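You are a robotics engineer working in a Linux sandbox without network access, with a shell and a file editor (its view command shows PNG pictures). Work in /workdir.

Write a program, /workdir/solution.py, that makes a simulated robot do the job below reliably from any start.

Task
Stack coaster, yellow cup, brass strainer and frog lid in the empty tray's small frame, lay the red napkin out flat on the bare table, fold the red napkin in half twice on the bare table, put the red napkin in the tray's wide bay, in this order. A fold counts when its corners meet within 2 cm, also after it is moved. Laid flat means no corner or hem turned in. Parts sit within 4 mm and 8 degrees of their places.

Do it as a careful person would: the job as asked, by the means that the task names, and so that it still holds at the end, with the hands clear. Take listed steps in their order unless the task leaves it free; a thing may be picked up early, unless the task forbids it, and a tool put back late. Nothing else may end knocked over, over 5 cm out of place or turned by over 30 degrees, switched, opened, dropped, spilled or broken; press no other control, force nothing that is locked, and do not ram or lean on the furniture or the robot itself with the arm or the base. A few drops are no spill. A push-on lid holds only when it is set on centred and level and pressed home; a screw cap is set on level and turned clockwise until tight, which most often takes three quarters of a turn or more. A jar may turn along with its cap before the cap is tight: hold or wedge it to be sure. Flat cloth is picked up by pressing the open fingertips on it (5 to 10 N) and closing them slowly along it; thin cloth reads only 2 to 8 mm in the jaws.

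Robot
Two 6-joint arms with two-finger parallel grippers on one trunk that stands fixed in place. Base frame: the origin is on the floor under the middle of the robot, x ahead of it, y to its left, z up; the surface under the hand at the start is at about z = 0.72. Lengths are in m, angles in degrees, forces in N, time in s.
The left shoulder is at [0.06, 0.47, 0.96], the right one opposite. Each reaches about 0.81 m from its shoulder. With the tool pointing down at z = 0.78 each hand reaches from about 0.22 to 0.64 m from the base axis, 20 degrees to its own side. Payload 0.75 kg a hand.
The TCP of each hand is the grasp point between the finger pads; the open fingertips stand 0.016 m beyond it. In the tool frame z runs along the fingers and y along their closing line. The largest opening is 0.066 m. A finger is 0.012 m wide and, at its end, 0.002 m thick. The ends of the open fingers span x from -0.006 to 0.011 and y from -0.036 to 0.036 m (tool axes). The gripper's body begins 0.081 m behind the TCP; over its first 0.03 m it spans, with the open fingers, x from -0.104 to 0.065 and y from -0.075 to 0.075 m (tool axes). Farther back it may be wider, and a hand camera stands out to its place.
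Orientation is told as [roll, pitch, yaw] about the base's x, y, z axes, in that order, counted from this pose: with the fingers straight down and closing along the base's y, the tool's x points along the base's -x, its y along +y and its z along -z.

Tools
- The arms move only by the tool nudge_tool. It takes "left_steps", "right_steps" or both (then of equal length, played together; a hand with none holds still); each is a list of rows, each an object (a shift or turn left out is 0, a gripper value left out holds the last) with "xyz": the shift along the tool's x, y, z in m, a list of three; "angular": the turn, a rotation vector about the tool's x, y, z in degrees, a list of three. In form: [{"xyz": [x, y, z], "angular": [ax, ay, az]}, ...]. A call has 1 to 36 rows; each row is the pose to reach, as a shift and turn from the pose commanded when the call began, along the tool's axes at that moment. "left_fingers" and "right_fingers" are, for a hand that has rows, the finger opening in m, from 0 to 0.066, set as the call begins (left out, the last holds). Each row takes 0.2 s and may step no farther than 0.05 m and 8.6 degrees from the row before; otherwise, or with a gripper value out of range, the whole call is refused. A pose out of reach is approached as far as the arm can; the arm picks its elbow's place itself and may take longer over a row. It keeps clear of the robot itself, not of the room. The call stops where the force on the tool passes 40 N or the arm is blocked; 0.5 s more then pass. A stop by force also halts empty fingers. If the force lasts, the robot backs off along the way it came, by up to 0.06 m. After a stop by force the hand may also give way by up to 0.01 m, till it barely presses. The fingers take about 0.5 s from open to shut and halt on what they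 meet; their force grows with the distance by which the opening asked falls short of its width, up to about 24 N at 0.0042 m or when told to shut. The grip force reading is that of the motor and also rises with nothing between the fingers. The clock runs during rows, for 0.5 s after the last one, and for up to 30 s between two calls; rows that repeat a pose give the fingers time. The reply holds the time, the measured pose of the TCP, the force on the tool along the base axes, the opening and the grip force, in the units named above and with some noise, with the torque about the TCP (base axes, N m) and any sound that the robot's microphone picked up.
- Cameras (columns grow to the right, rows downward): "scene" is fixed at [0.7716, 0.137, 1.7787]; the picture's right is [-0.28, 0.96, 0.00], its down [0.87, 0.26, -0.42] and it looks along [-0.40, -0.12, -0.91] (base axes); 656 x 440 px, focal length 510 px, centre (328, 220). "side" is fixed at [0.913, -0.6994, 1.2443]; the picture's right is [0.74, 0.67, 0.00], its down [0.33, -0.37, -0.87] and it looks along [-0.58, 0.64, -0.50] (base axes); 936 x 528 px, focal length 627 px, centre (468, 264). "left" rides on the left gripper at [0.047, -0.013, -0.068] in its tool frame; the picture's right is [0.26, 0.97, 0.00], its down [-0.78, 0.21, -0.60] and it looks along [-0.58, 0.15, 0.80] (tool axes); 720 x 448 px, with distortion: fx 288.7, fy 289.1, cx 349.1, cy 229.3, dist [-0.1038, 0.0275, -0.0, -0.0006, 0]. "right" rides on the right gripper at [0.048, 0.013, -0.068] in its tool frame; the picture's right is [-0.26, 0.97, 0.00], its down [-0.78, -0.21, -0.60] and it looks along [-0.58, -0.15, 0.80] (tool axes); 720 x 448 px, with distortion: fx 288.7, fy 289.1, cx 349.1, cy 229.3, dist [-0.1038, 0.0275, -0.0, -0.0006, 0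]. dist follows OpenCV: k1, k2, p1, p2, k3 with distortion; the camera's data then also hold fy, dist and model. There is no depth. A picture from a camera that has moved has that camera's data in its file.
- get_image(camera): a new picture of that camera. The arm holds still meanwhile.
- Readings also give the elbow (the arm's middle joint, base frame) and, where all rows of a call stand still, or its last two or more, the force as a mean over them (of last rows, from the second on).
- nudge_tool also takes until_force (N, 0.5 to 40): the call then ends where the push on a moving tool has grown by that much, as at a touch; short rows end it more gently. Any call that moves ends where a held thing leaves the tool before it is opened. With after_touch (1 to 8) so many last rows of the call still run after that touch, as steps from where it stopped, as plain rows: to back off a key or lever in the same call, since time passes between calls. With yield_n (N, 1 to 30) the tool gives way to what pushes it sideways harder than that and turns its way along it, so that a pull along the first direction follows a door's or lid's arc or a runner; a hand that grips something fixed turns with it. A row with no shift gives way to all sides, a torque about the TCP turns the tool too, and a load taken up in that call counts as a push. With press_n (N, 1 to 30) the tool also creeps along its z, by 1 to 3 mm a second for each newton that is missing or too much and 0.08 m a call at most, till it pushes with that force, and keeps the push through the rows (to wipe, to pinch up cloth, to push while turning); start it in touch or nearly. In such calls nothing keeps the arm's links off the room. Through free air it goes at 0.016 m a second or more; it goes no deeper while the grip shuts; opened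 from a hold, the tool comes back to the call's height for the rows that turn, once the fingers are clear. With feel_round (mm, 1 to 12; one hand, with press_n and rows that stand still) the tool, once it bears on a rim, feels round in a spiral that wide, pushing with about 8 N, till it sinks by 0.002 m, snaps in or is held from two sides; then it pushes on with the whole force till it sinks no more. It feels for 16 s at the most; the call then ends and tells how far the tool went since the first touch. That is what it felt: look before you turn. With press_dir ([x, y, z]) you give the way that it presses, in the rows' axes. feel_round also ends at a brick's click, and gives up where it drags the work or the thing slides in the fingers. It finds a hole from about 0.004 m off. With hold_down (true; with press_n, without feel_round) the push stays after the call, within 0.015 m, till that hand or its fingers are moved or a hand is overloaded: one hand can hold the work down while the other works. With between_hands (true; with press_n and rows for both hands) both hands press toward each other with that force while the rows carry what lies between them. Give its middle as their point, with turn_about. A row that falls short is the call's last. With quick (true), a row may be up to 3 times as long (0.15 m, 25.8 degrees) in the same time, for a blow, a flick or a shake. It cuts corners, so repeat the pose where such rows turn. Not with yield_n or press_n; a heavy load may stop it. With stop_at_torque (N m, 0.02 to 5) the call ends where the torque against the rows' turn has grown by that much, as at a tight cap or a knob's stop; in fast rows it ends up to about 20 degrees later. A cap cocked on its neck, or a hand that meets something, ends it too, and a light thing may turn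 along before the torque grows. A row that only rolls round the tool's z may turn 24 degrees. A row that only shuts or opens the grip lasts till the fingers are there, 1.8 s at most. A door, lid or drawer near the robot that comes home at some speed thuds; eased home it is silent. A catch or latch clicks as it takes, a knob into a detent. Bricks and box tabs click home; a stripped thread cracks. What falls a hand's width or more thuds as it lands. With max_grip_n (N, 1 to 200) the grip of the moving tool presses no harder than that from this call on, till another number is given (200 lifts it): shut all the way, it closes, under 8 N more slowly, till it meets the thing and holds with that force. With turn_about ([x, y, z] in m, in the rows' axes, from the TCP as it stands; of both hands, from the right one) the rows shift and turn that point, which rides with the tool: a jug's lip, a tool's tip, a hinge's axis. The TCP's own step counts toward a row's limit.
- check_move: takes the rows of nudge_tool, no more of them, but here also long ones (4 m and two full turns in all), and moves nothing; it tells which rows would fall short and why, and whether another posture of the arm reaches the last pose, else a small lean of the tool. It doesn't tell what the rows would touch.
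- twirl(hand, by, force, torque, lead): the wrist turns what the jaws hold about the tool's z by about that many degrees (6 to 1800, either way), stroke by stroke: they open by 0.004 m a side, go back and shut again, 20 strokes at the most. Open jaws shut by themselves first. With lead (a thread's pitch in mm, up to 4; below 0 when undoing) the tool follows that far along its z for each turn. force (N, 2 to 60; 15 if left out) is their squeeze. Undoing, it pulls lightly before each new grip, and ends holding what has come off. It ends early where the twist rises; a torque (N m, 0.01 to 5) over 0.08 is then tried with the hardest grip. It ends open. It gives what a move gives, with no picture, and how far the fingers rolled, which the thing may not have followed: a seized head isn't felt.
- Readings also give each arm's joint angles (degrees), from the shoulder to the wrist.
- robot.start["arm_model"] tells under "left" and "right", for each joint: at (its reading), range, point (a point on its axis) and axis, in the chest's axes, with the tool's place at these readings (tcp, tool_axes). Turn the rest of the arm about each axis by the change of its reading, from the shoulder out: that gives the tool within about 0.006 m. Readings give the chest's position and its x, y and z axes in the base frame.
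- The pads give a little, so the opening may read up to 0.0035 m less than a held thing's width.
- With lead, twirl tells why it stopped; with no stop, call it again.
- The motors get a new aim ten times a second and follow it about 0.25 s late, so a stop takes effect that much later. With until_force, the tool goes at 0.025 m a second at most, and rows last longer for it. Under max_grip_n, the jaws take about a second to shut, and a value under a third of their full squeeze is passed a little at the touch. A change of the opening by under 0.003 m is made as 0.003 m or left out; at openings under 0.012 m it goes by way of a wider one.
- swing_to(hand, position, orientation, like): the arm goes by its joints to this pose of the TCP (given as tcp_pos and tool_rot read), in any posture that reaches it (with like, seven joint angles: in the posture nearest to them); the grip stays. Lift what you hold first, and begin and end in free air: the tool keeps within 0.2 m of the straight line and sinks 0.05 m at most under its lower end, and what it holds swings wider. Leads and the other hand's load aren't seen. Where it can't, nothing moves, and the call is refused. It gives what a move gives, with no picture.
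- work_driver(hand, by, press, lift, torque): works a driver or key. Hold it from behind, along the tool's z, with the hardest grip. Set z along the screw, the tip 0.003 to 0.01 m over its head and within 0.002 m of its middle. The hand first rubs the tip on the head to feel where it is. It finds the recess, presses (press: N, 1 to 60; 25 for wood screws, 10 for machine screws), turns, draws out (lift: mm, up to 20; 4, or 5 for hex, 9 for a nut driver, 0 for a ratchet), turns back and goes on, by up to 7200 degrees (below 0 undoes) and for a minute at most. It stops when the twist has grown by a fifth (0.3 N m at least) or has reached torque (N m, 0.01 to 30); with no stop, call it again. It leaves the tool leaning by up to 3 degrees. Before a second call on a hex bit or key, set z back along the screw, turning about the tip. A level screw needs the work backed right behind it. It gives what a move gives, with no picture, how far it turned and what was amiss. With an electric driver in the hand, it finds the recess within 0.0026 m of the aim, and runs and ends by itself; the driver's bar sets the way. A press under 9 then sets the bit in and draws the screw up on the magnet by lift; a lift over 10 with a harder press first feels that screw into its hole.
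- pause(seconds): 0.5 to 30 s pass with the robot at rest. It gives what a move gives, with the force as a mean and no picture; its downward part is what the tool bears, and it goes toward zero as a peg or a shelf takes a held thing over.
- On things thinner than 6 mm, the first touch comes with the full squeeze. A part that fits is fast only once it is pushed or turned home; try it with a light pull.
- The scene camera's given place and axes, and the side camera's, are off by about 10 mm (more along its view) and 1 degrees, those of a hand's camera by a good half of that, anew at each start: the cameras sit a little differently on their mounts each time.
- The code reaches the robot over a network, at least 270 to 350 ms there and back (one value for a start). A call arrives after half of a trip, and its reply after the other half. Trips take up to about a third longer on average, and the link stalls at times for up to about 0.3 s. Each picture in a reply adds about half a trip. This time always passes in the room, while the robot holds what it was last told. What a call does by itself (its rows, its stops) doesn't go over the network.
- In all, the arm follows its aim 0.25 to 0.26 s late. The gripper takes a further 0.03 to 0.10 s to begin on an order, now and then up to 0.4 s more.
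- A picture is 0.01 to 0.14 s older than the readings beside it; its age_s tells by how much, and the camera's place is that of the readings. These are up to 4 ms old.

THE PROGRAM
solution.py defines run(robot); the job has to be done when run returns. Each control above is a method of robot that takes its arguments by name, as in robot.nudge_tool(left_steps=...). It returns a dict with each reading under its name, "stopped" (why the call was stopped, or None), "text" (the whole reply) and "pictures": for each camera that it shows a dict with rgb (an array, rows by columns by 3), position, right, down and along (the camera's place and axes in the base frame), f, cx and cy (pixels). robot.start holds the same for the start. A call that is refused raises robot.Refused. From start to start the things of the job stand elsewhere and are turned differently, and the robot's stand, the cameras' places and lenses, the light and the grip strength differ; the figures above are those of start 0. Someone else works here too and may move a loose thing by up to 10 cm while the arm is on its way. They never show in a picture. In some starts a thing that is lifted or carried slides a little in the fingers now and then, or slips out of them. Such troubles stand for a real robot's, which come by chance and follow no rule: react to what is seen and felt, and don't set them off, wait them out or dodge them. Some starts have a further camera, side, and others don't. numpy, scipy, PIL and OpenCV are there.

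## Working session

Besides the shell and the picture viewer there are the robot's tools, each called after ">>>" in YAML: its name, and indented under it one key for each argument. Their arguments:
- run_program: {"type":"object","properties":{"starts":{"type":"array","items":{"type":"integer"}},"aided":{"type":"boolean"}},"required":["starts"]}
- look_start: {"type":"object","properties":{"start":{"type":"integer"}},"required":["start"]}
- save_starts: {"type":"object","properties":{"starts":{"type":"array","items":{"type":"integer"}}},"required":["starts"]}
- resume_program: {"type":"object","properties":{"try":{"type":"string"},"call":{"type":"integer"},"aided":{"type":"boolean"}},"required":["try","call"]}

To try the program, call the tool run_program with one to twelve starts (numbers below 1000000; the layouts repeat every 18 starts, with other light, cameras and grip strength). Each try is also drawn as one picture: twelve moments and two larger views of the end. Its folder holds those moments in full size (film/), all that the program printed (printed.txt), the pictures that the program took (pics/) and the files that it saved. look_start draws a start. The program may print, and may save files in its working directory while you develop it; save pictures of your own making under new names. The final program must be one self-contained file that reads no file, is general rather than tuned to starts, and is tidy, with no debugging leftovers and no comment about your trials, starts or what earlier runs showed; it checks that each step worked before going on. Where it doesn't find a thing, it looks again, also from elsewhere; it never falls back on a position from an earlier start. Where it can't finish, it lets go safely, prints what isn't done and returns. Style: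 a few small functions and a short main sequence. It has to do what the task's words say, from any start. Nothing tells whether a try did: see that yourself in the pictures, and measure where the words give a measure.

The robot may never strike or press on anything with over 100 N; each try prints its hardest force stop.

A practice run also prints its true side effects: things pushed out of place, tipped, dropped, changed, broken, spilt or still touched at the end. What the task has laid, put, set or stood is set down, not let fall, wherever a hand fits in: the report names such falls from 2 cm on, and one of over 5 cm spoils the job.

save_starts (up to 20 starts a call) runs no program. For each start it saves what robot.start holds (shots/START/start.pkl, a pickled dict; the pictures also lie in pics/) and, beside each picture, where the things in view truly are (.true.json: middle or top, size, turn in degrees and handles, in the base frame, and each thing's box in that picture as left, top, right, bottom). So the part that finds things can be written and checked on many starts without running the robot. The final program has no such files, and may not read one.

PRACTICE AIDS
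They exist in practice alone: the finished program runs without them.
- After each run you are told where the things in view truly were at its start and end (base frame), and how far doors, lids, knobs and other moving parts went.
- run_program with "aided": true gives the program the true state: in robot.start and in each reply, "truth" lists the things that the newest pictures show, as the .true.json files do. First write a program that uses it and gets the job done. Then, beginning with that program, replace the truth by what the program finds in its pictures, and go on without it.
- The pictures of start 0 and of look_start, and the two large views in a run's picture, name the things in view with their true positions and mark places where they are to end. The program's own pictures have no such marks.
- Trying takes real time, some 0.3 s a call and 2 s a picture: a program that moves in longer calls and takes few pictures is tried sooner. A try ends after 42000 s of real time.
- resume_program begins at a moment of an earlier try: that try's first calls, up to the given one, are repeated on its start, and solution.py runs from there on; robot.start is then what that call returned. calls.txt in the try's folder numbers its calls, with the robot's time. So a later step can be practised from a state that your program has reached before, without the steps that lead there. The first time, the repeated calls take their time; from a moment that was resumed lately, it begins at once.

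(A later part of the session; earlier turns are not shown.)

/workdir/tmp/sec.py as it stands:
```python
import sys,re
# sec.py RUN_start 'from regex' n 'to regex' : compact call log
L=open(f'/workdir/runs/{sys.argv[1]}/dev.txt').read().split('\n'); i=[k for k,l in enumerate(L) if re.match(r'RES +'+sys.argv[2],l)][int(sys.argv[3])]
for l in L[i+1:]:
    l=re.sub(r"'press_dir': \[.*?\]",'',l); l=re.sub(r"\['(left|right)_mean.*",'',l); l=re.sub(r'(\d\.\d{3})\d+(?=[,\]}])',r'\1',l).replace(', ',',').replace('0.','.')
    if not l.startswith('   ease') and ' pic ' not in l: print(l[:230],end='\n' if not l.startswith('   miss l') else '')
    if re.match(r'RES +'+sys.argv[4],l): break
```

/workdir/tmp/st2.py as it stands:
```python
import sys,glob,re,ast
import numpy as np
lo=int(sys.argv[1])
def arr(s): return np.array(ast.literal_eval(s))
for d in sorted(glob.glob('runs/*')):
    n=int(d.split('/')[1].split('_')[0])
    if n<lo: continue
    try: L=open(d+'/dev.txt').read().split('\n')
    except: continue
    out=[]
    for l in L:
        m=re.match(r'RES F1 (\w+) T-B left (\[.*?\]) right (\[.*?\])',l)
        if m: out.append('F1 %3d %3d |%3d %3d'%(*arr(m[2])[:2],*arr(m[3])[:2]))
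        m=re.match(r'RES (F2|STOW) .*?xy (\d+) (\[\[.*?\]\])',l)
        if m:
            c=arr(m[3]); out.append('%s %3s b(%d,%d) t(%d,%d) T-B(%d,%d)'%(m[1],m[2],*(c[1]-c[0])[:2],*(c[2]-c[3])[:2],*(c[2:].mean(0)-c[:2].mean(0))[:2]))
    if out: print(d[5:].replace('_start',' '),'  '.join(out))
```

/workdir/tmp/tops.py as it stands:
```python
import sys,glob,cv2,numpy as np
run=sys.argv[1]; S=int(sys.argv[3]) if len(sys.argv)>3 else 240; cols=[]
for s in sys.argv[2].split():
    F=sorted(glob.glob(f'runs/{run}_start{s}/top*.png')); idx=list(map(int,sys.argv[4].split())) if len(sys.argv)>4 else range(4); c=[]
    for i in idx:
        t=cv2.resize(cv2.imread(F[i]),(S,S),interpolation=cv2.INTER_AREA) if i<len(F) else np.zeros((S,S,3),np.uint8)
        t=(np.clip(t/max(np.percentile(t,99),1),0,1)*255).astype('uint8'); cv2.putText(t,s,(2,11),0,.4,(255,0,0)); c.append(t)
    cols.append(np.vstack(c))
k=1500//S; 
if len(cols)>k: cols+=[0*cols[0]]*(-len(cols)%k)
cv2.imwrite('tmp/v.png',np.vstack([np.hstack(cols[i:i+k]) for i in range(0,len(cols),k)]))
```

```bash
cd /workdir; python3 tmp/st2.py 219; for s in 218 219 230 228; do echo == $s; grep RES runs/219_start$s/dev.txt | grep -E "heap|hem|pulled|straight|spread|tow|Trouble|close|sweep" | cut -c1-210; done
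```

```text
219 216 F1   7   8 |  8  11  F2  10 b(7,8) t(-7,2) T-B(1,-1)  STOW  16 b(0,9) t(-2,4) T-B(-2,-9)
219 217 F1   1  10 |  2  13  F2  36 b(2,9) t(-35,12) T-B(-5,7)  STOW  15 b(3,7) t(-10,10) T-B(-1,6)
219 223 F1  38   9 | 12  33  F2  33 b(30,11) t(-3,-28) T-B(4,-11)  STOW 118 b(27,-10) t(3,-31) T-B(-72,61)
219 225 F1   4   5 |  6   6  F2  80 b(6,1) t(-44,68) T-B(-19,13)  STOW  46 b(-1,0) t(-20,42) T-B(-14,-2)
219 226 F1  10  22 | 30  30  F2  36 b(13,18) t(33,-7) T-B(-13,9)  STOW  36 b(4,19) t(29,-8) T-B(-19,1)
219 232 F1 -12  22 | -1  30  F2  33 b(-15,30) t(-10,-23) T-B(-7,5)  STOW  25 b(-3,12) t(2,-25) T-B(-12,1)
== 218
RES heap [[151, 213, 6], [14, 20, 1], [161, -87, 1], [208, 104, 3]] (0.45, 0.764)
RES  hem [(1, 5), (2, 2)] [[151, 212], [14, 19], [161, -88], [208, 103]]
RES  close r None
RES  hem [(1, 5), (2, 2)] [[151, 212], [14, 19], [161, -88], [208, 103]]
RES  close r None
RES  hem [(1, 5), (2, 2)] [[151, 212], [14, 19], [161, -88], [208, 103]]
RES  close r None
RES  hem [(1, 5), (2, 2)] [[151, 212], [14, 19], [161, -88], [208, 103]]
RES  close r None
RES  hem [(1, 5), (2, 3)] [[151, 212], [14, 19], [161, -88], [208, 103]]
RES  close r None
RES lay_out Trouble the napkin does not lie flat
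RES Trouble the napkin does not lie flat
== 219
RES heap [[80, 117, 1], [9, 4, 1], [164, -97, 1], [220, 80, 3]] (0.44, 0.769)
RES  hem [(1, 4), (2, 2)] [[80, 119], [9, 6], [164, -95], [220, 82]]
RES  close r None
RES  hem [(1, 4), (2, 2)] [[80, 119], [9, 6], [164, -95], [220, 82]]
RES  close r None
RES  hem [(1, 4), (2, 2)] [[80, 119], [9, 6], [164, -95], [220, 82]]
RES  close r None
RES  hem [(1, 4), (2, 2)] [[80, 119], [9, 6], [164, -95], [220, 82]]
RES  close r None
RES  hem [(1, 4), (2, 2)] [[80, 119], [9, 6], [164, -95], [220, 82]]
RES  close r None
RES lay_out Trouble the napkin does not lie flat
RES Trouble the napkin does not lie flat
== 230
RES heap [[130, 179, 4], [22, 38, 1], [168, -72, 1], [236, 107, 4]] (0.42, 0.762)
RES  hem [(1, 4), (2, 6)] [[130, 177], [22, 36], [168, -74], [236, 105]]
RES  close r None
RES  hem [(1, 4), (2, 6)] [[130, 177], [22, 36], [168, -74], [236, 105]]
RES  close r None
RES  hem [(1, 4), (2, 6)] [[130, 177], [22, 36], [168, -74], [236, 105]]
RES  close r None
RES  hem [(1, 4), (2, 6)] [[130, 177], [22, 36], [168, -74], [236, 105]]
RES  close r None
RES  hem [(1, 4), (2, 6)] [[130, 177], [22, 36], [168, -74], [236, 105]]
RES  close r None
RES lay_out Trouble the napkin does not lie flat
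RES Trouble the napkin does not lie flat
== 228
RES heap [[189, 85, 1], [0, -19, 11], [204, -70, 1], [191, 83, 3]] (0.45, 0.76)
RES  hem [(1, 8), (2, 7)] [[189, 85], [0, -19], [204, -70], [191, 83]]
RES  tow [568, 54] [-61, -51] [[576, 157], [359, 83], [525, -40], [575, 145]]
RES  hem [(1, 2), (2, 7)] [[185, 63], [-32, -11], [134, -134], [184, 51]]
RES  close r None
RES  hem [(1, 2), (2, 7)] [[185, 63], [-32, -11], [134, -134], [184, 51]]
RES  close r None
RES  hem [(1, 2), (2, 7)] [[185, 63], [-32, -11], [134, -134], [184, 51]]
RES  close r None
RES  hem [(1, 3), (2, 7)] [[185, 63], [-32, -11], [134, -134], [184, 51]]
RES  close r (2, [-6, 0, 2], 105, 97, 73)
RES  sweep True r 0.002 hd-265 t40>95 [1, -2, -3] [[16, -4, -8]]
RES  pulled -40 (1, [-6, -1, 2], 1, 73) [244, -10] [[187, 55], [-45, -46], [152, -186], [201, -13]]
RES  straight ([-20, -34], 12, 1, 73) [244] 0.002
RES  close l (1, [-2, 1, 2], 1, 3, 83)
RES  sweep True l 0.0018 hd1 t35>1 [0, 2, -1] [[19, -2, -15]]
RES  spread [226. 257. 224. 221.] [346. 309.] [17, 22, 17, 1] (0.82, 0.747) 0.121 [0.0018, 0.002]
RES lay_out Trouble the napkin does not lie flat
RES Trouble the napkin does not lie flat
```

```bash
cd /workdir && python3 tmp/ov.py 219 '218 219 230 228' '2 3 4 5 6' 280
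```

```text
(no output)
```

View /workdir/tmp/v.png

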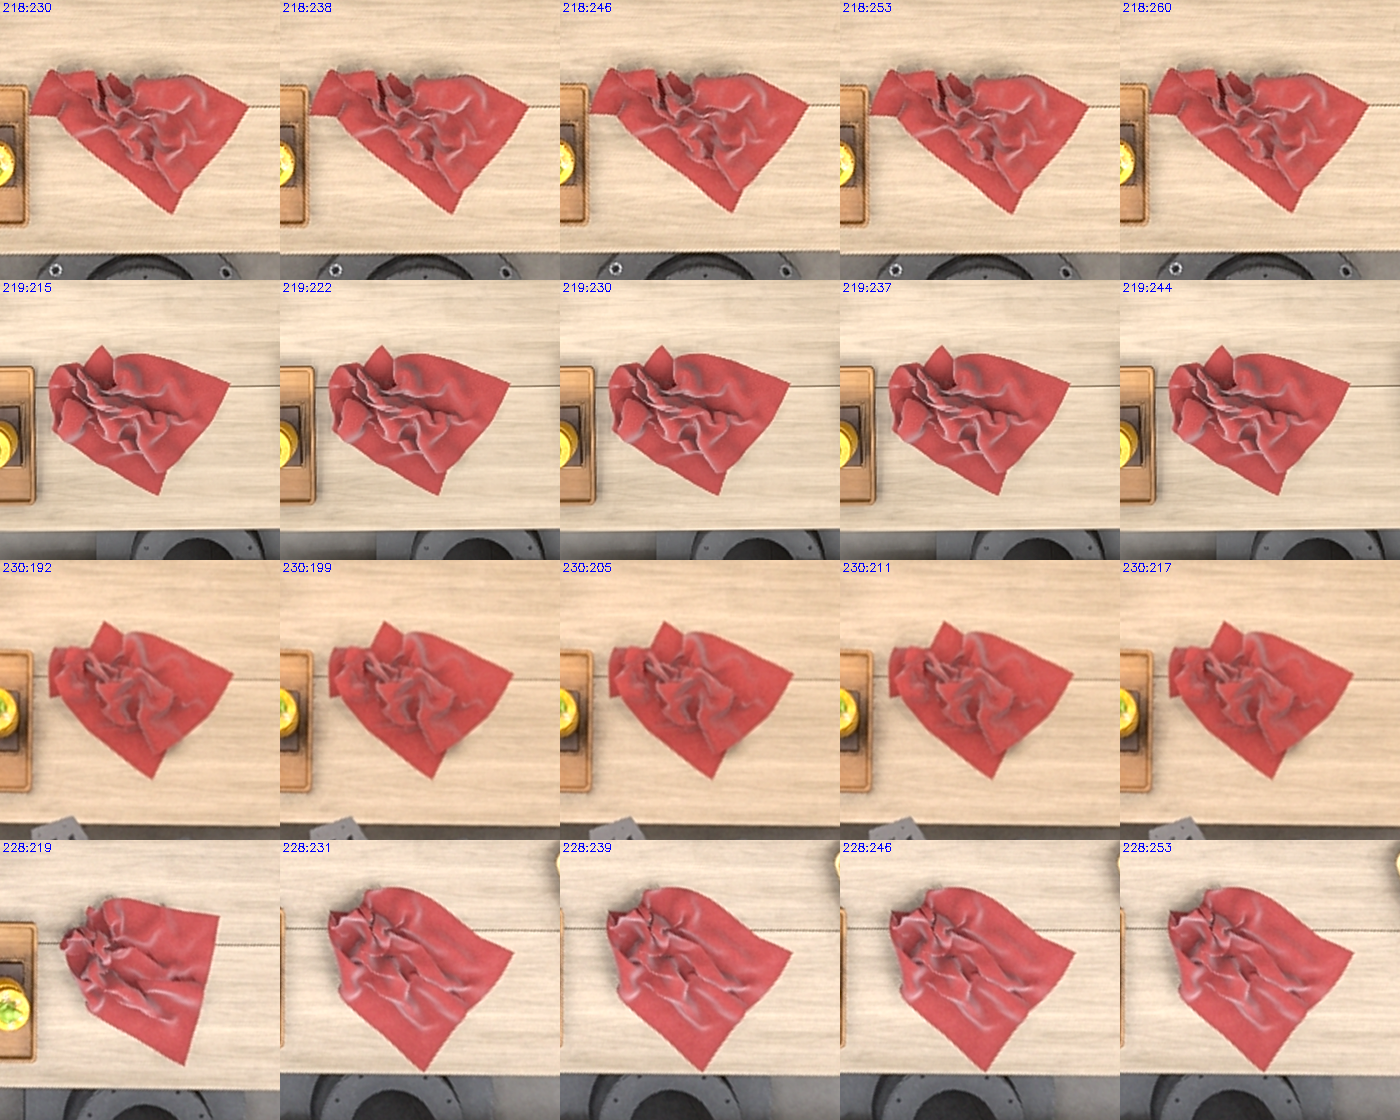

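```bash
cd /workdir && cat tmp/ev.py | head -30; python3 tmp/sec.py 219_start219 hem 1 close | cut -c1-220 | head -20; python3 tmp/ev.py 219 '218 219 230 228 216 217' close '0' right -1 3
```

```text
import sys,glob,re
from PIL import Image,ImageDraw
import numpy as np
# ev.py RUN 'starts' 'event' 'which occurrences' camera offset cols box gamma: the picture of a camera next to log events
run,starts,ev,which,cam=sys.argv[1:6]; off=int(sys.argv[6]); cols=int(sys.argv[7]); box=eval(sys.argv[8]) if len(sys.argv)>8 else None; g=float(sys.argv[9]) if len(sys.argv)>9 else .75
ims=[]
for s in starts.split():
    d=f'runs/{run}_start{s}'; L=open(d+'/dev.txt').read().split('\n'); F=sorted([f for f in glob.glob(d+'/pics/*.png') if '/000_' not in f],key=lambda f:int(f.split('/')[-1].split('_')[0]))
    pl=[i for i,l in enumerate(L) if re.match(r'#\d+ pic',l)]; F=F[-len(pl):]; C=[(i,f) for i,f in zip(pl,F) if re.search(cam,f.split('/')[-1])]
    E=[i for i,l in enumerate(L) if re.match(r'RES +'+ev,l)]
    for w in map(int,which.split()):
        if w>=len(E) or -w>len(E): ims.append(None); continue
        k=sum(i<E[w] for i,_ in C)-1+off; ims.append((s,C[k][1]) if 0<=k<len(C) else None)
f0=[x for x in ims if x][0][1]; b=box or (0,0,*Image.open(f0).size); w=1500//cols; h=w*(b[3]-b[1])//(b[2]-b[0]); W=Image.new('RGB',(w*cols,h*((len(ims)+cols-1)//cols)))
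for i,x in enumerate(ims):
    if not x: continue
    m=Image.fromarray(((np.asarray(Image.open(x[1]).convert('RGB').crop(box).resize((w,h),Image.LANCZOS))/255.)**g*255).astype('uint8')); ImageDraw.Draw(m).text((3,3),x[0]+':'+x[1].split('/')[-1][:-4],fill=(0,255,0)); W.paste(m,(i%cols*w,i//cols*h))
W.save('tmp/v.png')
#188 t=387.1 rt=472 27 {'right_fingers': .057} r:[.495,-.042,.821][-19.9,2.6,94.0] F[7.4,8.0,-2.1] w.057  
#189 t=389.4 rt=474 7 {'right_fingers': .057} r:[.492,-.037,.801][-5.9,2.4,82.1] F[-7.9,-14.7,3.6] w.057  
   miss r [-1.5 -1.7 -7.9]
RES  close r None
```

View /workdir/tmp/v.png

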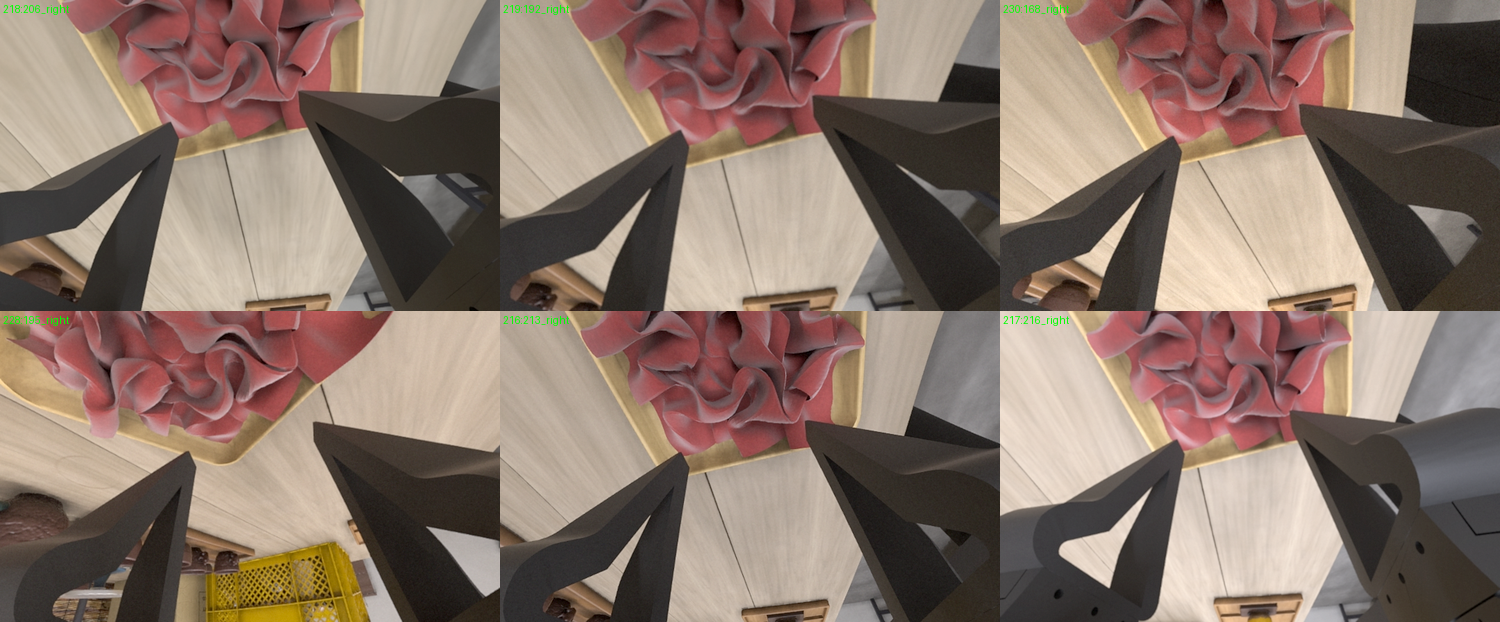

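```bash
cd /workdir && python3 tmp/ev.py 219 '218 219 230 228' close '0' right 0 4
```

```text
(no output)
```

View /workdir/tmp/v.png

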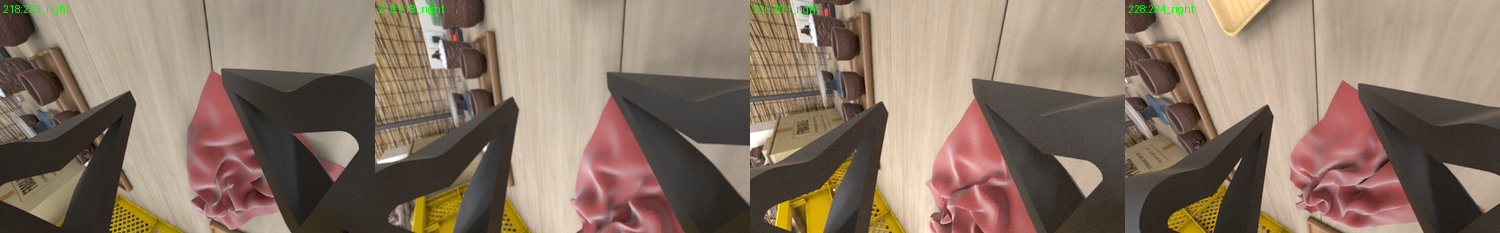

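```bash
cd /workdir && cat src/e_stack.py | sed -n 1,131p; sed -n 164,210p src/e_stack.py; for s in 221 233; do echo == $s; grep RES runs/219_start$s/dev.txt | cut -c1-200|tail -14; done
```

```text
# ---------------------------------------------------------------- the stack

# Height of the fingertips over a part's foot when it is held, and of its foot over the table in the stack.
GRIP = {COASTER: .0038, CUP: .031, STRAINER: .0235, LID: .0035}
SEAT = {COASTER: .006, CUP: .020, STRAINER: .048, LID: .0735}
# How much of a part's outline shows clearly when it sits in its place.
CLEARLY = {COASTER: .62, CUP: .65, STRAINER: .55, LID: .5}
NO_WAY = 1e4


def seat(part):
    """The part's pose in the stack."""
    return TRAY.pose @ frame(position=[0, -.094, SEAT[part]])


def grip_pose(part, place, yaw, lean):
    sine = np.sin(np.radians(lean))
    return hand_pose(place + UP * (GRIP[part] + .007 * abs(sine)) + toward(yaw) * .006 * sine, yaw, lean)


def easiest(rig, arm, part, pose, lean, slack=0, stretch=0):
    """The heading at which the arm grips a part in this pose most easily, and what that costs."""
    outward = heading(pose[:3, 3] - arm.shoulder)
    turns = np.arange(-90, 91, 10) if part.round else np.add.outer([0, 180], [-slack, 0, slack]).ravel()
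    yaws = outward + wrap(turns + (0 if part.round else heading(pose[:3, 0]) - outward))
    poses = [shifted(grip_pose(part, pose[:3, 3], yaw, lean), UP * rise) for yaw in yaws for rise in (0, .05)]
    over = rig.room.arm_strain(arm, np.array(poses), OPEN, stretch)[1].reshape(len(yaws), -1).max(1)
    costs = 3000 * np.maximum(over + .012, 0) + np.abs(yaws - outward) / 10 + NO_WAY * (over > .003)
    costs += 0 if part.round else 2 * np.abs(wrap(turns, 180))
    return costs.min(), yaws[costs.argmin()]


def plan_grip(rig, part, start, goal, stretch=0):
    """The cost, arm, lean and headings of the best grip to take a part up and set it down at the goal."""
    plans = []
    for arm in rig.arms:
        for lean in range(-40, 56 if part is CUP else 46, 5):
            cost, taken = easiest(rig, arm, part, start, lean, 9, stretch)
            more, put = easiest(rig, arm, part, goal, lean)
            plans.append((cost + more + abs(lean - 5) + 20 * (arm is rig.right), arm, lean, taken, put))
    return min(plans, key=lambda plan: plan[0])


def find_again(rig, part):
    """Looks for a part that is not where it was, first with the scene camera, then with the hands'."""
    for view in lookouts(rig, look_over(rig)):
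        for pose in find_parts(view, [part], DISH.place - [.25, .1, 0], TRAY.place + [.38, .2, 0]).values():
            stacked = norm((pose - seat(part))[:2, 3]) < .03
            part.put(shifted(pose, UP * (SEAT[part] if stacked else .007) * (rig.room.top_near(pose[:3, 3], 0) > TABLE)))
            if part.fit([view]) > 0.3:
                return
    raise Trouble(f"cannot find the {part.name}")


def still_there(part, view):
    """Refines a part's place in a picture. False if it is not to be seen near where it was."""
    before = part.pose
    part.put(before, part.LYING / 6)
    return part.fit([view]) > 0.25 and norm(part.place - before[:3, 3]) < 0.012


def holds(arm):
    return 0.046 < arm.width < 0.059


def take(rig, arm, part, yaw, lean):
    """Looks at a part on the way down to it, grips and lifts it. False if it had moved or is not held."""
    for rise in (.1, .02 + part.height):
        pose = shifted(grip_pose(part, part.place, yaw, lean), UP * rise)
        rig.travel({arm: pose if rise < .1 else aimed(pose[:3, 3] - UP * rise, yaw, lean, rise)},
                   over=.13 * (rise == .1), grip=OPEN)
        if part.place[2] < TABLE + .04 and not still_there(part, rig.look(arm)):
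            return False
    goal = {arm: grip_pose(part, part.place, yaw, lean)}
    if rig.move(lifted(goal, .025), speed=0.07) and rig.lower(goal, within=.002):
        rig.stay([arm], grip=0, max_grip_n=22)
    across = level([0, 0, 0], heading(arm.pose[:3, 1]) - 90)
    centred = part.place + across[:3, 1] * ((arm.tip - part.place) @ across[:3, 1])
    part.in_hand = np.linalg.inv(arm.pose) @ shifted(across, centred)
    rig.move(lifted(now([arm]), .025), speed=0.06, grip=None if holds(arm) else OPEN)
    return holds(arm)


def in_hand(rig, arm, part):
    """Measures how the part sits in the fingers."""
    part.put(arm.pose @ part.in_hand, part.LOOSE * (1 if part.round else np.array([1, .3, 1, .2, 1, .3])))
    if part.fit([rig.look(arm)], (24, 16, 10, 6, 4, 3)) > 0.25:
        part.in_hand = np.linalg.inv(arm.pose) @ part.pose


def carry(rig, arm, part, end):
    """Takes the held part to just above the hand's end pose, on the lowest way round or over the other things."""
    def route(aside):
        bend = {arm: shifted(arm.halfway(arm.pose, end), np.cross(unit(end[:3, 3] - arm.tip), UP) * aside)}
        way = [now([arm]), *fill([now([arm]), bend, {arm: end}], 0.02, 12)]
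        feet = np.array([(station[arm] @ part.in_hand)[:3, 3] for station in way])
        rises = np.array([min(rig.room.top_near(foot, part.half.max() + .03) - TABLE, .085) for foot in feet]) + .018
        way, strain = rig.ease([lifted(*pair) for pair in zip(way, TABLE + rises - feet[:, 2])], give)
        return rises.sum() + 100 * max(strain, .002) + (feet[1:, 0].min() < rig.room.edge + .05), way

    give = (0.003, 10, 10, 5)
    rig.steer(*min(map(route, (0, .05, -.05, .1, -.1)), key=lambda option: option[0])[1], give=give, speed=0.12)


def set_down(rig, arm, part, goal, yaw):
    """Carries the held part to its goal and sets it down there. False if it is lost on the way."""
    def hand(rise):
        spin = yaw + 90 - heading((goal @ np.linalg.inv(part.in_hand))[:3, 1])
        spin = spin if part.round else 180 * round(spin / 180)
        return {arm: shifted(goal @ level([0, 0, 0], spin) @ np.linalg.inv(part.in_hand), UP * rise)}

    carry(rig, arm, part, hand(0)[arm])
    clear = rig.room.top_near(goal[:3, 3], 0) - goal[2, 3]
    for rise in (.024, .012):
        if not holds(arm):
            return False
        rig.move(hand(clear + rise), speed=0.06)
        in_hand(rig, arm, part)
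    for attempt in range(3):
        rig.lower(hand(.002 * (part is LID)), min(clear, .003) + .005, .0008, part.in_hand[:3, 3])
        if norm((arm.pose @ part.in_hand - goal)[:2, 3]) < .0014:
            break
    part.put(arm.pose @ part.in_hand)
    rig.stay([arm], grip=arm.width + .008)
    rig.move(lifted(now([arm]), .02), speed=0.04)
    rig.move(lifted(now([arm]), .03), grip=OPEN)
    return True


        shift(rig, part, goal, *plan)
    else:
        drag(rig, part, goal)


def shift(rig, part, goal, arm, lean, taken, put):
    park(rig, [other for other in rig.arms if other is not arm])
    return take(rig, arm, part, taken, lean) and set_down(rig, arm, part, goal, put)


def seated(rig, arm, part, within):
    """Measures a part on the stack from two sides, and tells whether it sits in its place."""
    goal, views = seat(part), []
    outward = heading(goal[:3, 3] - arm.shoulder)
    for side in (-45, 35):
        rig.travel({arm: aimed(goal[:3, 3] + UP * part.height, outward + side, 0, .085)}, over=0)
        views.append(rig.look(arm))
    TRAY.put(TRAY.pose, TRAY.LYING / 4)
    TRAY.fit([view.without(part) for view in views])
    shape, sway = BORE if part is STRAINER else part, .12 if part is CUP else .005
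    shape.put(seat(part), np.array([.003, .003, .001, sway, sway, .03]))
    clear = shape.fit(views, (8, 5, 4, 3)) > CLEARLY[part]
    good = clear and norm(shape.error[:2]) < within and norm(shape.error[3:5]) < .056 and abs(shape.error[5]) < .02
    guesses = [(2 * good, shape.pose)]
    for by in [] if good else [0 * UP] + [toward(way) * far for way in range(0, 360, 60) for far in (.007, .015)]:
        shape.put(shifted(seat(part), by), part.LOOSE * [1, 1, .3, 1, 1, 2])
        guesses.append((shape.fit(views), shape.pose))
    part.put(max(guesses, key=lambda guess: guess[0])[1])
    return good


def stack(rig, part):
    """Puts one part on the stack."""
    mark(rig.room, *PARTS)
    del rig.room.boxes[part.name]
    for attempt in range(8):
        cost, *plan = plan_grip(rig, part, part.pose, seat(part))
        if cost >= NO_WAY:
            bring_nearer(rig, part)
        if cost >= NO_WAY or not shift(rig, part, seat(part), *plan):
            find_again(rig, part)
        elif seated(rig, plan[0], part, .0028 + .0002 * attempt):
            return mark(rig.room, part)
    raise Trouble(f"the {part.name} does not sit in its place")
== 221
RES P {'lay': 6, 'pics': 0, 'sh': 0.5, 'tilt': 5, 'taut': 0.258}
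RES Trouble cannot find the lid
== 233
RES P {'lay': 6, 'pics': 0}
RES Trouble the strainer does not sit in its place
```

```bash
cd /workdir && tail -48 runs/219_start221/dev.txt | cut -c1-190; cat tmp/m.py
```

```text
   miss l [-0.4  0.6 -1.9]
#115 t=207.3 rt=203 1 {'max_grip_n': 22, 'left_fingers': 0.0} l:[0.3318, 0.2213, 0.7402][-1.7, -4.4, -48.3] F[1.5, -0.9, 5.2] w0.0502  ['left_mean force: [1.17, -0.95, 3.77]', 'right_mean fo
#116 t=208.8 rt=204 3 {} l:[0.3318, 0.2212, 0.7633][-1.8, -4.7, -48.1] F[6.2, -4.0, -7.1] w0.0502  
   miss l [ 0.3  0.3 -1.9]
   ease 0.0 ['hd-3 t5>-4']
   ease 0.0 ['hd-3 t5>-4']
   ease 0.0 ['hd-3 t5>-4']
   ease 0.0 ['hd-3 t5>-4']
   ease 0.0 ['hd-3 t5>-4']
   ease 0.0 ['hd-3 t5>-4']
#117 t=212.8 rt=208 19 {} l:[0.3935, 0.2494, 0.8458][-2.5, -4.2, -25.9] F[-0.4, 0.6, 0.5] w0.0012 stopped in row 11 (left hand): the held thing left the tool; the commanded pose is now the m
   miss l [ 10.4 -76.6   4.8]
#118 t=215.0 rt=210 7 {} l:[0.3838, 0.3243, 0.8372][-1.9, -3.0, 0.7] F[6.7, -3.1, -3.3] w0.0  
   miss l [ 0.4 -0.9 -3.9]
   ease 0.0 ['hd-70 t0>0']
#119 t=219.5 rt=213 18 {'left_fingers': 0.066} l:[0.1585, 0.2177, 0.9902][-1.9, -0.1, -67.1] F[0.1, -1.7, -4.4] w0.0658  
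   miss l [1.6 1.5 0.7]
#120 pic {'camera': 'scene'}
   ease 0.0 ['hd-29 t20>-29']
#121 t=224.0 rt=216 14 {} l:[0.3744, 0.2898, 0.9478][-3.1, -18.4, -25.0] F[-4.3, 1.9, 0.9] w0.0658  
   miss l [-1.6 -0.7 -4.1]
#122 pic {'camera': 'left'}
   ease 0.0 ['hd-70 t0>0']
#123 t=228.2 rt=220 14 {'left_fingers': 0.066} l:[0.1582, 0.2157, 0.9873][-1.8, 0.4, -67.2] F[-1.8, 5.1, -3.2] w0.0658  
   miss l [ 1.3 -0.4 -2.2]
   ease 0.2 ['hd57 t36>57']
#124 t=234.4 rt=224 26 {} r:[0.4188, 0.1019, 0.9396][-1.1, -36.6, 57.2] F[-7.0, -11.5, -0.2] w0.066  
   miss r [  2.3   2.  -10. ]
#125 pic {'camera': 'right'}
   ease 0.0 ['hd70 t0>70']
#126 t=241.1 rt=229 26 {'right_fingers': 0.066} r:[0.1615, -0.2167, 0.9859][-2.4, -2.9, 69.4] F[2.9, 7.1, -0.3] w0.066  
   miss r [ 1.6 -1.   0.2]
   ease 0.0 ['hd-42 t20>-42']
#127 t=243.9 rt=231 10 {} l:[0.3909, 0.1709, 0.948][-3.4, -18.9, -37.6] F[-5.5, 5.3, -0.6] w0.0658  
   miss l [-3.5  2.7 -3.4]
#128 pic {'camera': 'left'}
   ease 0.0 ['hd-70 t0>0']
#129 t=247.3 rt=234 10 {'left_fingers': 0.066} l:[0.1603, 0.2171, 0.99][-2.2, -0.3, -67.6] F[3.7, -6.9, -0.6] w0.0658  
   miss l [3.3 0.9 0.5]
   ease 0.0 ['hd51 t20>51']
#130 t=251.8 rt=237 18 {} r:[0.4037, -0.037, 0.9454][-0.9, -20.3, 50.4] F[-7.1, -9.7, -2.4] w0.066  
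   miss r [-4.3 -0.7 -5.4]
#131 pic {'camera': 'right'}
   ease 0.0 ['hd70 t0>0']
#132 t=256.8 rt=240 18 {'right_fingers': 0.066} r:[0.1613, -0.2167, 0.9841][-2.5, -2.3, 69.4] F[2.9, 7.3, 0.7] w0.066  
   miss r [ 1.3 -1.2 -1.6]
RES Trouble cannot find the lid
#133 pic {'camera': 'side'}
import sys,json,glob
from PIL import Image,ImageDraw
import numpy as np
# m.py RUNDIR cols name[@x,y,z[,halfpx]] ... : montage
d=glob.glob('runs/'+sys.argv[1]+'*')[0]+'/'; cols=int(sys.argv[2]); T=sys.argv[3:]; w=1400//cols; h=w*448//720; W=Image.new('RGB',(w*cols,h*((len(T)+cols-1)//cols))); at=None
for i,t in enumerate(T):
    n,*a=t.split('@'); f=(glob.glob(d+'pics/'+n+'_*.png') or glob.glob(d+n+'.png'))[0]; m=Image.open(f).convert('RGB')
    if a: at=eval(a[0])
    if at and ('side' in f or 'scene' in f):
        c=json.load(open(f[:-4]+'.json')); p=np.array(at[:3])-c['position']; u=c['cx']+c['f']*(p@c['right'])/(p@c['along']); v=c['cy']+c['f']*(p@c['down'])/(p@c['along']); r=(at[3] if len(at)>3 else .17)*c['f']/(p@c['along'])
        m=m.crop((int(u-r),int(v-r*.62),int(u+r),int(v+r*.62)))
    m=Image.fromarray(((np.asarray(m.resize((w,h),Image.LANCZOS))/255.)**.75*255).astype('uint8')); ImageDraw.Draw(m).text((3,3),n,fill=(0,255,0)); W.paste(m,(i%cols*w,i//cols*h))
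W.save('tmp/v.png')
```

```bash
cd /workdir && grep -n -E "seated|take|set_down|strainer" runs/219_start233/dev.txt | cut -c1-170 | head -60
```

```text
363:RES Trouble the strainer does not sit in its place
```

```bash
cd /workdir && grep -n -E "^#" runs/219_start233/dev.txt | grep -E "stopped|fingers': 0.0\}|pic|sound" | sed -n 22,60p | cut -c1-200
```

```text
99:#47 pic {'camera': 'left'}
103:#49 pic {'camera': 'left'}
107:#51 pic {'camera': 'left'}
111:#53 pic {'camera': 'left'}
118:#57 t=114.2 rt=121 1 {'max_grip_n': 22, 'left_fingers': 0.0} l:[0.5383, 0.1774, 0.7669][1.4, -3.5, -31.3] F[-1.8, 0.9, 1.3] w0.0528  ['left_mean force: [-8.62, 5.08, 2.07]', 'right_mean force: [0.
131:#61 pic {'camera': 'left'}
134:#63 pic {'camera': 'left'}
165:#79 pic {'camera': 'left'}
169:#81 pic {'camera': 'left'}
173:#83 pic {'camera': 'left'}
177:#85 pic {'camera': 'left'}
184:#89 t=162.8 rt=166 1 {'max_grip_n': 22, 'left_fingers': 0.0} l:[0.3372, 0.2752, 0.7905][1.0, -2.9, -35.0] F[-2.8, 3.0, 1.3] w0.0528  ['left_mean force: [-3.64, 2.68, 1.5]', 'right_mean force: [0.1
197:#93 pic {'camera': 'left'}
200:#95 pic {'camera': 'left'}
221:#106 pic {'camera': 'left'}
225:#108 pic {'camera': 'left'}
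229:#110 pic {'camera': 'left'}
233:#112 pic {'camera': 'left'}
240:#116 t=202.2 rt=203 1 {'max_grip_n': 22, 'left_fingers': 0.0} l:[0.3357, 0.2779, 0.79][1.1, -3.0, -35.1] F[-6.1, 4.0, 4.3] w0.0528  ['left_mean force: [-5.02, 4.18, 4.15]', 'right_mean force: [-0.
253:#120 pic {'camera': 'left'}
256:#122 pic {'camera': 'left'}
271:#130 pic {'camera': 'left'}
275:#132 pic {'camera': 'left'}
279:#134 pic {'camera': 'left'}
283:#136 pic {'camera': 'left'}
290:#140 t=238.6 rt=235 1 {'max_grip_n': 22, 'left_fingers': 0.0} l:[0.4593, 0.069, 0.7571][1.5, -2.8, -44.7] F[-4.8, 5.1, 2.4] w0.0504  ['left_mean force: [-2.38, 2.15, 2.36]', 'right_mean force: [-0
299:#142 t=242.8 rt=239 18 {} l:[0.4179, 0.1407, 0.7785][1.3, -3.0, -41.1] F[-2.6, 2.8, -0.7] w0.0153 stopped in row 6 (left hand): the held thing left the tool; the commanded pose is now the measured
306:#145 pic {'camera': 'scene'}
310:#147 pic {'camera': 'left'}
314:#149 pic {'camera': 'scene'}
318:#151 pic {'camera': 'left'}
322:#153 pic {'camera': 'scene'}
326:#155 pic {'camera': 'left'}
330:#157 pic {'camera': 'scene'}
334:#159 pic {'camera': 'left'}
338:#161 pic {'camera': 'scene'}
342:#163 pic {'camera': 'left'}
346:#165 pic {'camera': 'scene'}
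350:#167 pic {'camera': 'left'}
```

```bash
cd /workdir && python3 tmp/tops.py 219 '216 217 223 225 226 232' 240 '0 1 2 3'; for s in 217 225; do echo == $s; grep RES runs/219_start$s/dev.txt | sed -n '/RES F1/,/RES F2/p' | cut -c1-230; done
```

```text
== 217
RES F1 True T-B left [1, 10, 6] right [2, 13, 7]
RES state t1 263
RES  overview 0.0368 [139, 287] 1 0.92 [133, 268, 129, 282] (0.51, 0.743)
RES  overview 0.0368 [139, 288] 1 0.92 [133, 268, 129, 282] (0.51, 0.743)
RES end 1 [448, -118] 90 [[274, -6, 3], [284, -7, 9], [10, -5, 8], [-3, -3, 1]]
RES  crease [-14, 122]
RES  pinched 0.0058 hd-89 t27>-76 [6, 112, 6] moved [[-4, 7, 0], [-3, 4, 0]] [(112, 6.4), (114, 6.2), (113, 6.2), (112, 6.4)]
RES  sight ([-15, -1], [[17, 6, 8], [5, 2, 1]])
RES  slide hd-20 t52>111 [70, 57, -21] [-7, 94, 17] [[10, 11, 5], [-2, 7, 1]]
RES  slide hd-20 t51>111 [71, 55, -18] [28, 95, 6] [[7, 12, 5], [-5, 8, 1]]
RES  slide hd-1 t45>98 [68, 46, -26] [28, 23, 3] [[24, 8, 25], [8, 1, 27]]
RES  taken True [0.0021, 0.0019] [[-4, 2, -11], [-13, -1, -29]] [30, 23, 90, 35]
RES  sight ([-32, -31], [[9, 5, 3], [1, 3, 9]])
RES  far [479, 46] c [[-9, 5, 3], [-1, 3, 9], [-211, 49, 85], [-227, 44, 96]] tips [[-208, 138, 71], [-204, 51, 73]] ['hd-38 t40>-40', 'hd-0 t45>76'] [0.0019, 0.0019]
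RES  sight ([0, 1], [[8, 4, 3], [0, 2, 10]])
RES  far [478, 46] c [[-8, 4, 3], [0, 2, 10], [-97, 16, 86], [-109, 11, 103]] tips [[-83, 102, 92], [-93, 19, 74]] ['hd5 t33>-35', 'hd0 t28>68'] [0.0019, 0.0019]
RES  sight ([1, -2], [[7, 6, 3], [-1, 4, 11]])
RES  far [480, 45] c [[-7, 6, 3], [1, 4, 11], [-45, 15, 40], [-53, 9, 59]] tips [[-24, 101, 40], [-44, 18, 26]] ['hd42 t33>-36', 'hd0 t17>55'] [0.0019, 0.0019]
RES  far [480, 45] c [[-7, 6, 2], [1, 4, 9], [-44, 13, 27], [-51, 7, 47]] tips [[-21, 98, 19], [-43, 15, 14]] ['hd49 t32>-33', 'hd-0 t15>50'] [0.0019, 0.0019]
RES  off [474, 43] [[-1, -4, 3], [1, 4, 11], [-20, -53, 27], [4, -63, 38]] tip [-4, -46, 14]
RES  off [475, 45] [[-1, -4, 1], [1, 5, 2], [-23, 14, 1], [12, 2, 5]] tip [-3, -4, 18]
RES  overview 0.019 [141, 148] -8 0.91 [130, 126, 138, 131] (0.28, 0.746)
RES F2 True 3D 37 xy 36 [[2, -8, 1], [4, 1, 2], [-20, 10, 1], [15, -2, 5]]
== 225
RES F1 True T-B left [4, 5, 8] right [6, 6, 3]
RES state t1 294
RES  overview 0.0364 [139, 285] -1 0.92 [130, 277, 129, 277] (0.51, 0.74)
RES  overview 0.0364 [139, 285] -1 0.92 [130, 277, 127, 277] (0.51, 0.74)
RES end 1 [416, -210] 89 [[275, -1, 5], [280, -5, 13], [5, -9, 8], [-1, -3, 5]]
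RES  crease [-21, 127]
RES  pinched 0.0069 hd-91 t52>-86 [-2, 118, 7] moved [[-10, 18, -1], [-4, 6, 2]] [(119, 5.7), (116, 6.2), (117, 6.4), (118, 6.4)]
RES  sight ([-12, 1], [[8, 14, 5], [6, 2, 6]])
RES  slide hd-45 t56>94 [92, 52, -40] [-8, 100, 17] [[-2, 22, 3], [-1, 2, 8]]
RES  slide hd-45 t56>94 [99, 50, -41] [26, 103, 6] [[-3, 24, 3], [-3, 2, 7]]
RES  slide hd-2 t53>94 [85, 48, -55] [29, 22, 4] [[8, 14, 33], [10, -5, 30]]
RES  taken True [0.0021, 0.0017] [[0, 5, -34], [-18, 7, -35]] [30, 22, 95, 36]
RES  sight ([-31, -19], [[9, 12, 4], [9, 6, 13]])
RES  far [444, 34] c [[-9, 12, 4], [-9, 6, 13], [-223, 47, 101], [-227, 30, 103]] tips [[-208, 128, 73], [-205, 38, 73]] ['hd-38 t41>-41', 'hd0 t44>76'] [0.0021, 0.0017]
RES  sight ([7, 2], [[2, 10, 5], [2, 4, 14]])
RES  far [442, 27] c [[-2, 10, 5], [-2, 4, 14], [-94, 27, 105], [-96, 10, 110]] tips [[-74, 103, 93], [-84, 19, 72]] ['hd6 t32>-35', 'hd0 t28>68'] [0.0021, 0.0017]
RES  sight False
RES  far [442, 27] c [[-2, 9, 2], [-2, 3, 8], [-47, 29, 61], [-48, 9, 68]] tips [[-26, 104, 39], [-45, 18, 27]] ['hd43 t33>-36', 'hd1 t17>55'] [0.0021, 0.0017]
RES  far [442, 27] c [[-1, 7, 1], [0, 0, 5], [-43, 26, 46], [-44, 6, 53]] tips [[-20, 101, 19], [-42, 15, 12]] ['hd46 t33>-27', 'hd0 t15>49'] [0.0021, 0.0017]
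RES  off [438, 26] [[-3, 0, 3], [3, 0, 9], [-43, 44, 1], [2, -56, 32]] tip [1, -50, 14]
RES  off [438, 26] [[-3, -1, 2], [3, 1, 6], [-41, 47, 1], [3, -20, 1]] tip [1, -7, 17]
RES  overview 0.0181 [144, 163] -3 0.77 [103, 104, 137, 164] (0.26, 0.755)
RES F2 False 3D 80 xy 80 [[6, -7, 2], [12, -6, 6], [-32, 41, 1], [12, -27, 1]]
```

View /workdir/tmp/v.png

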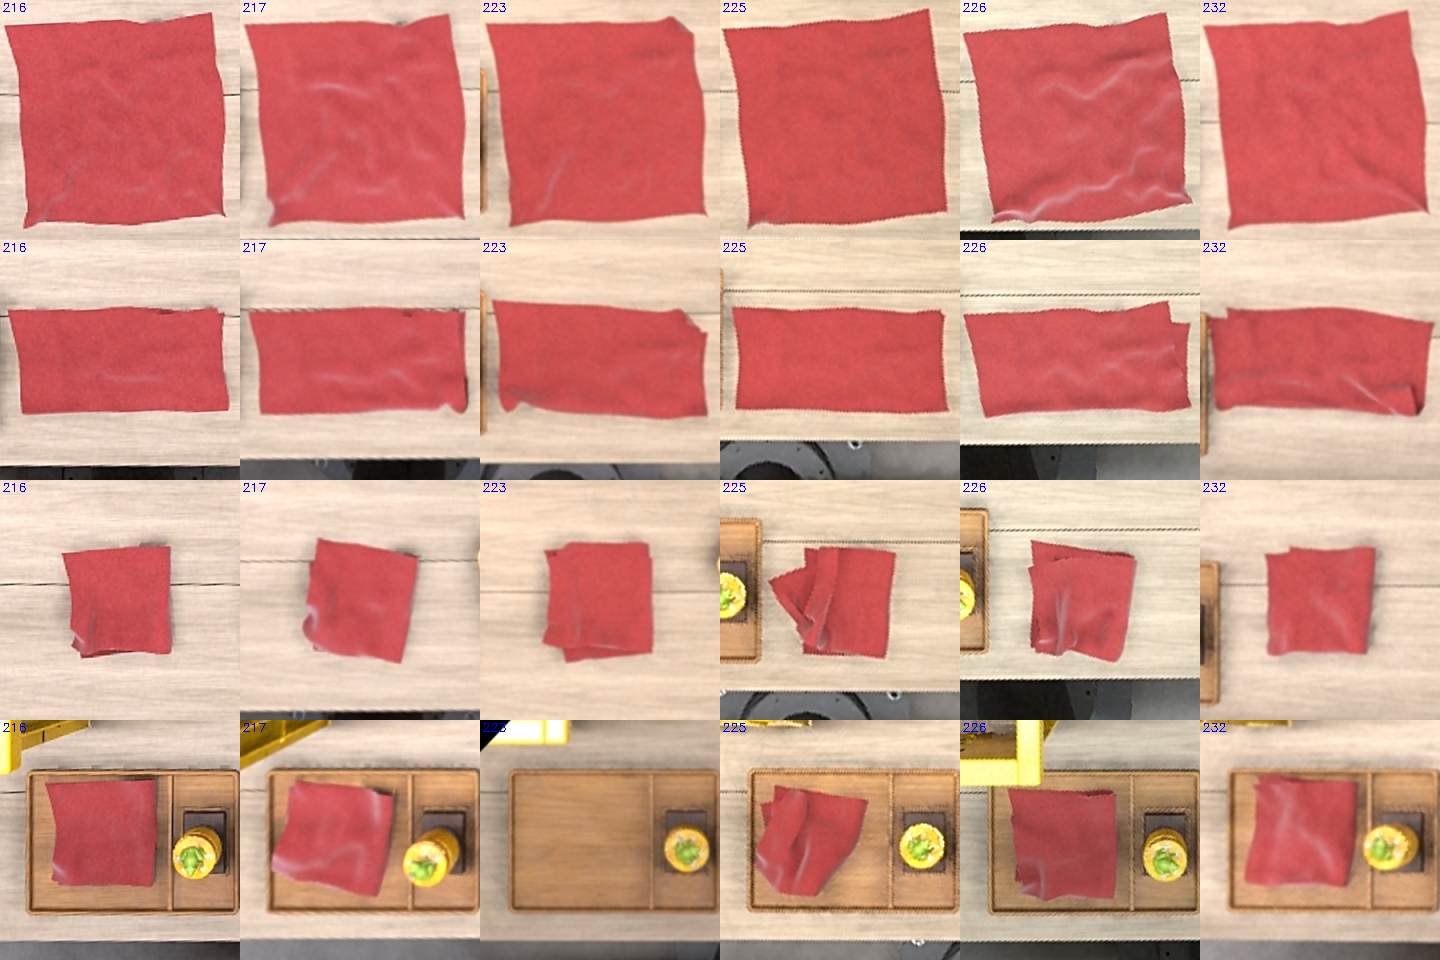

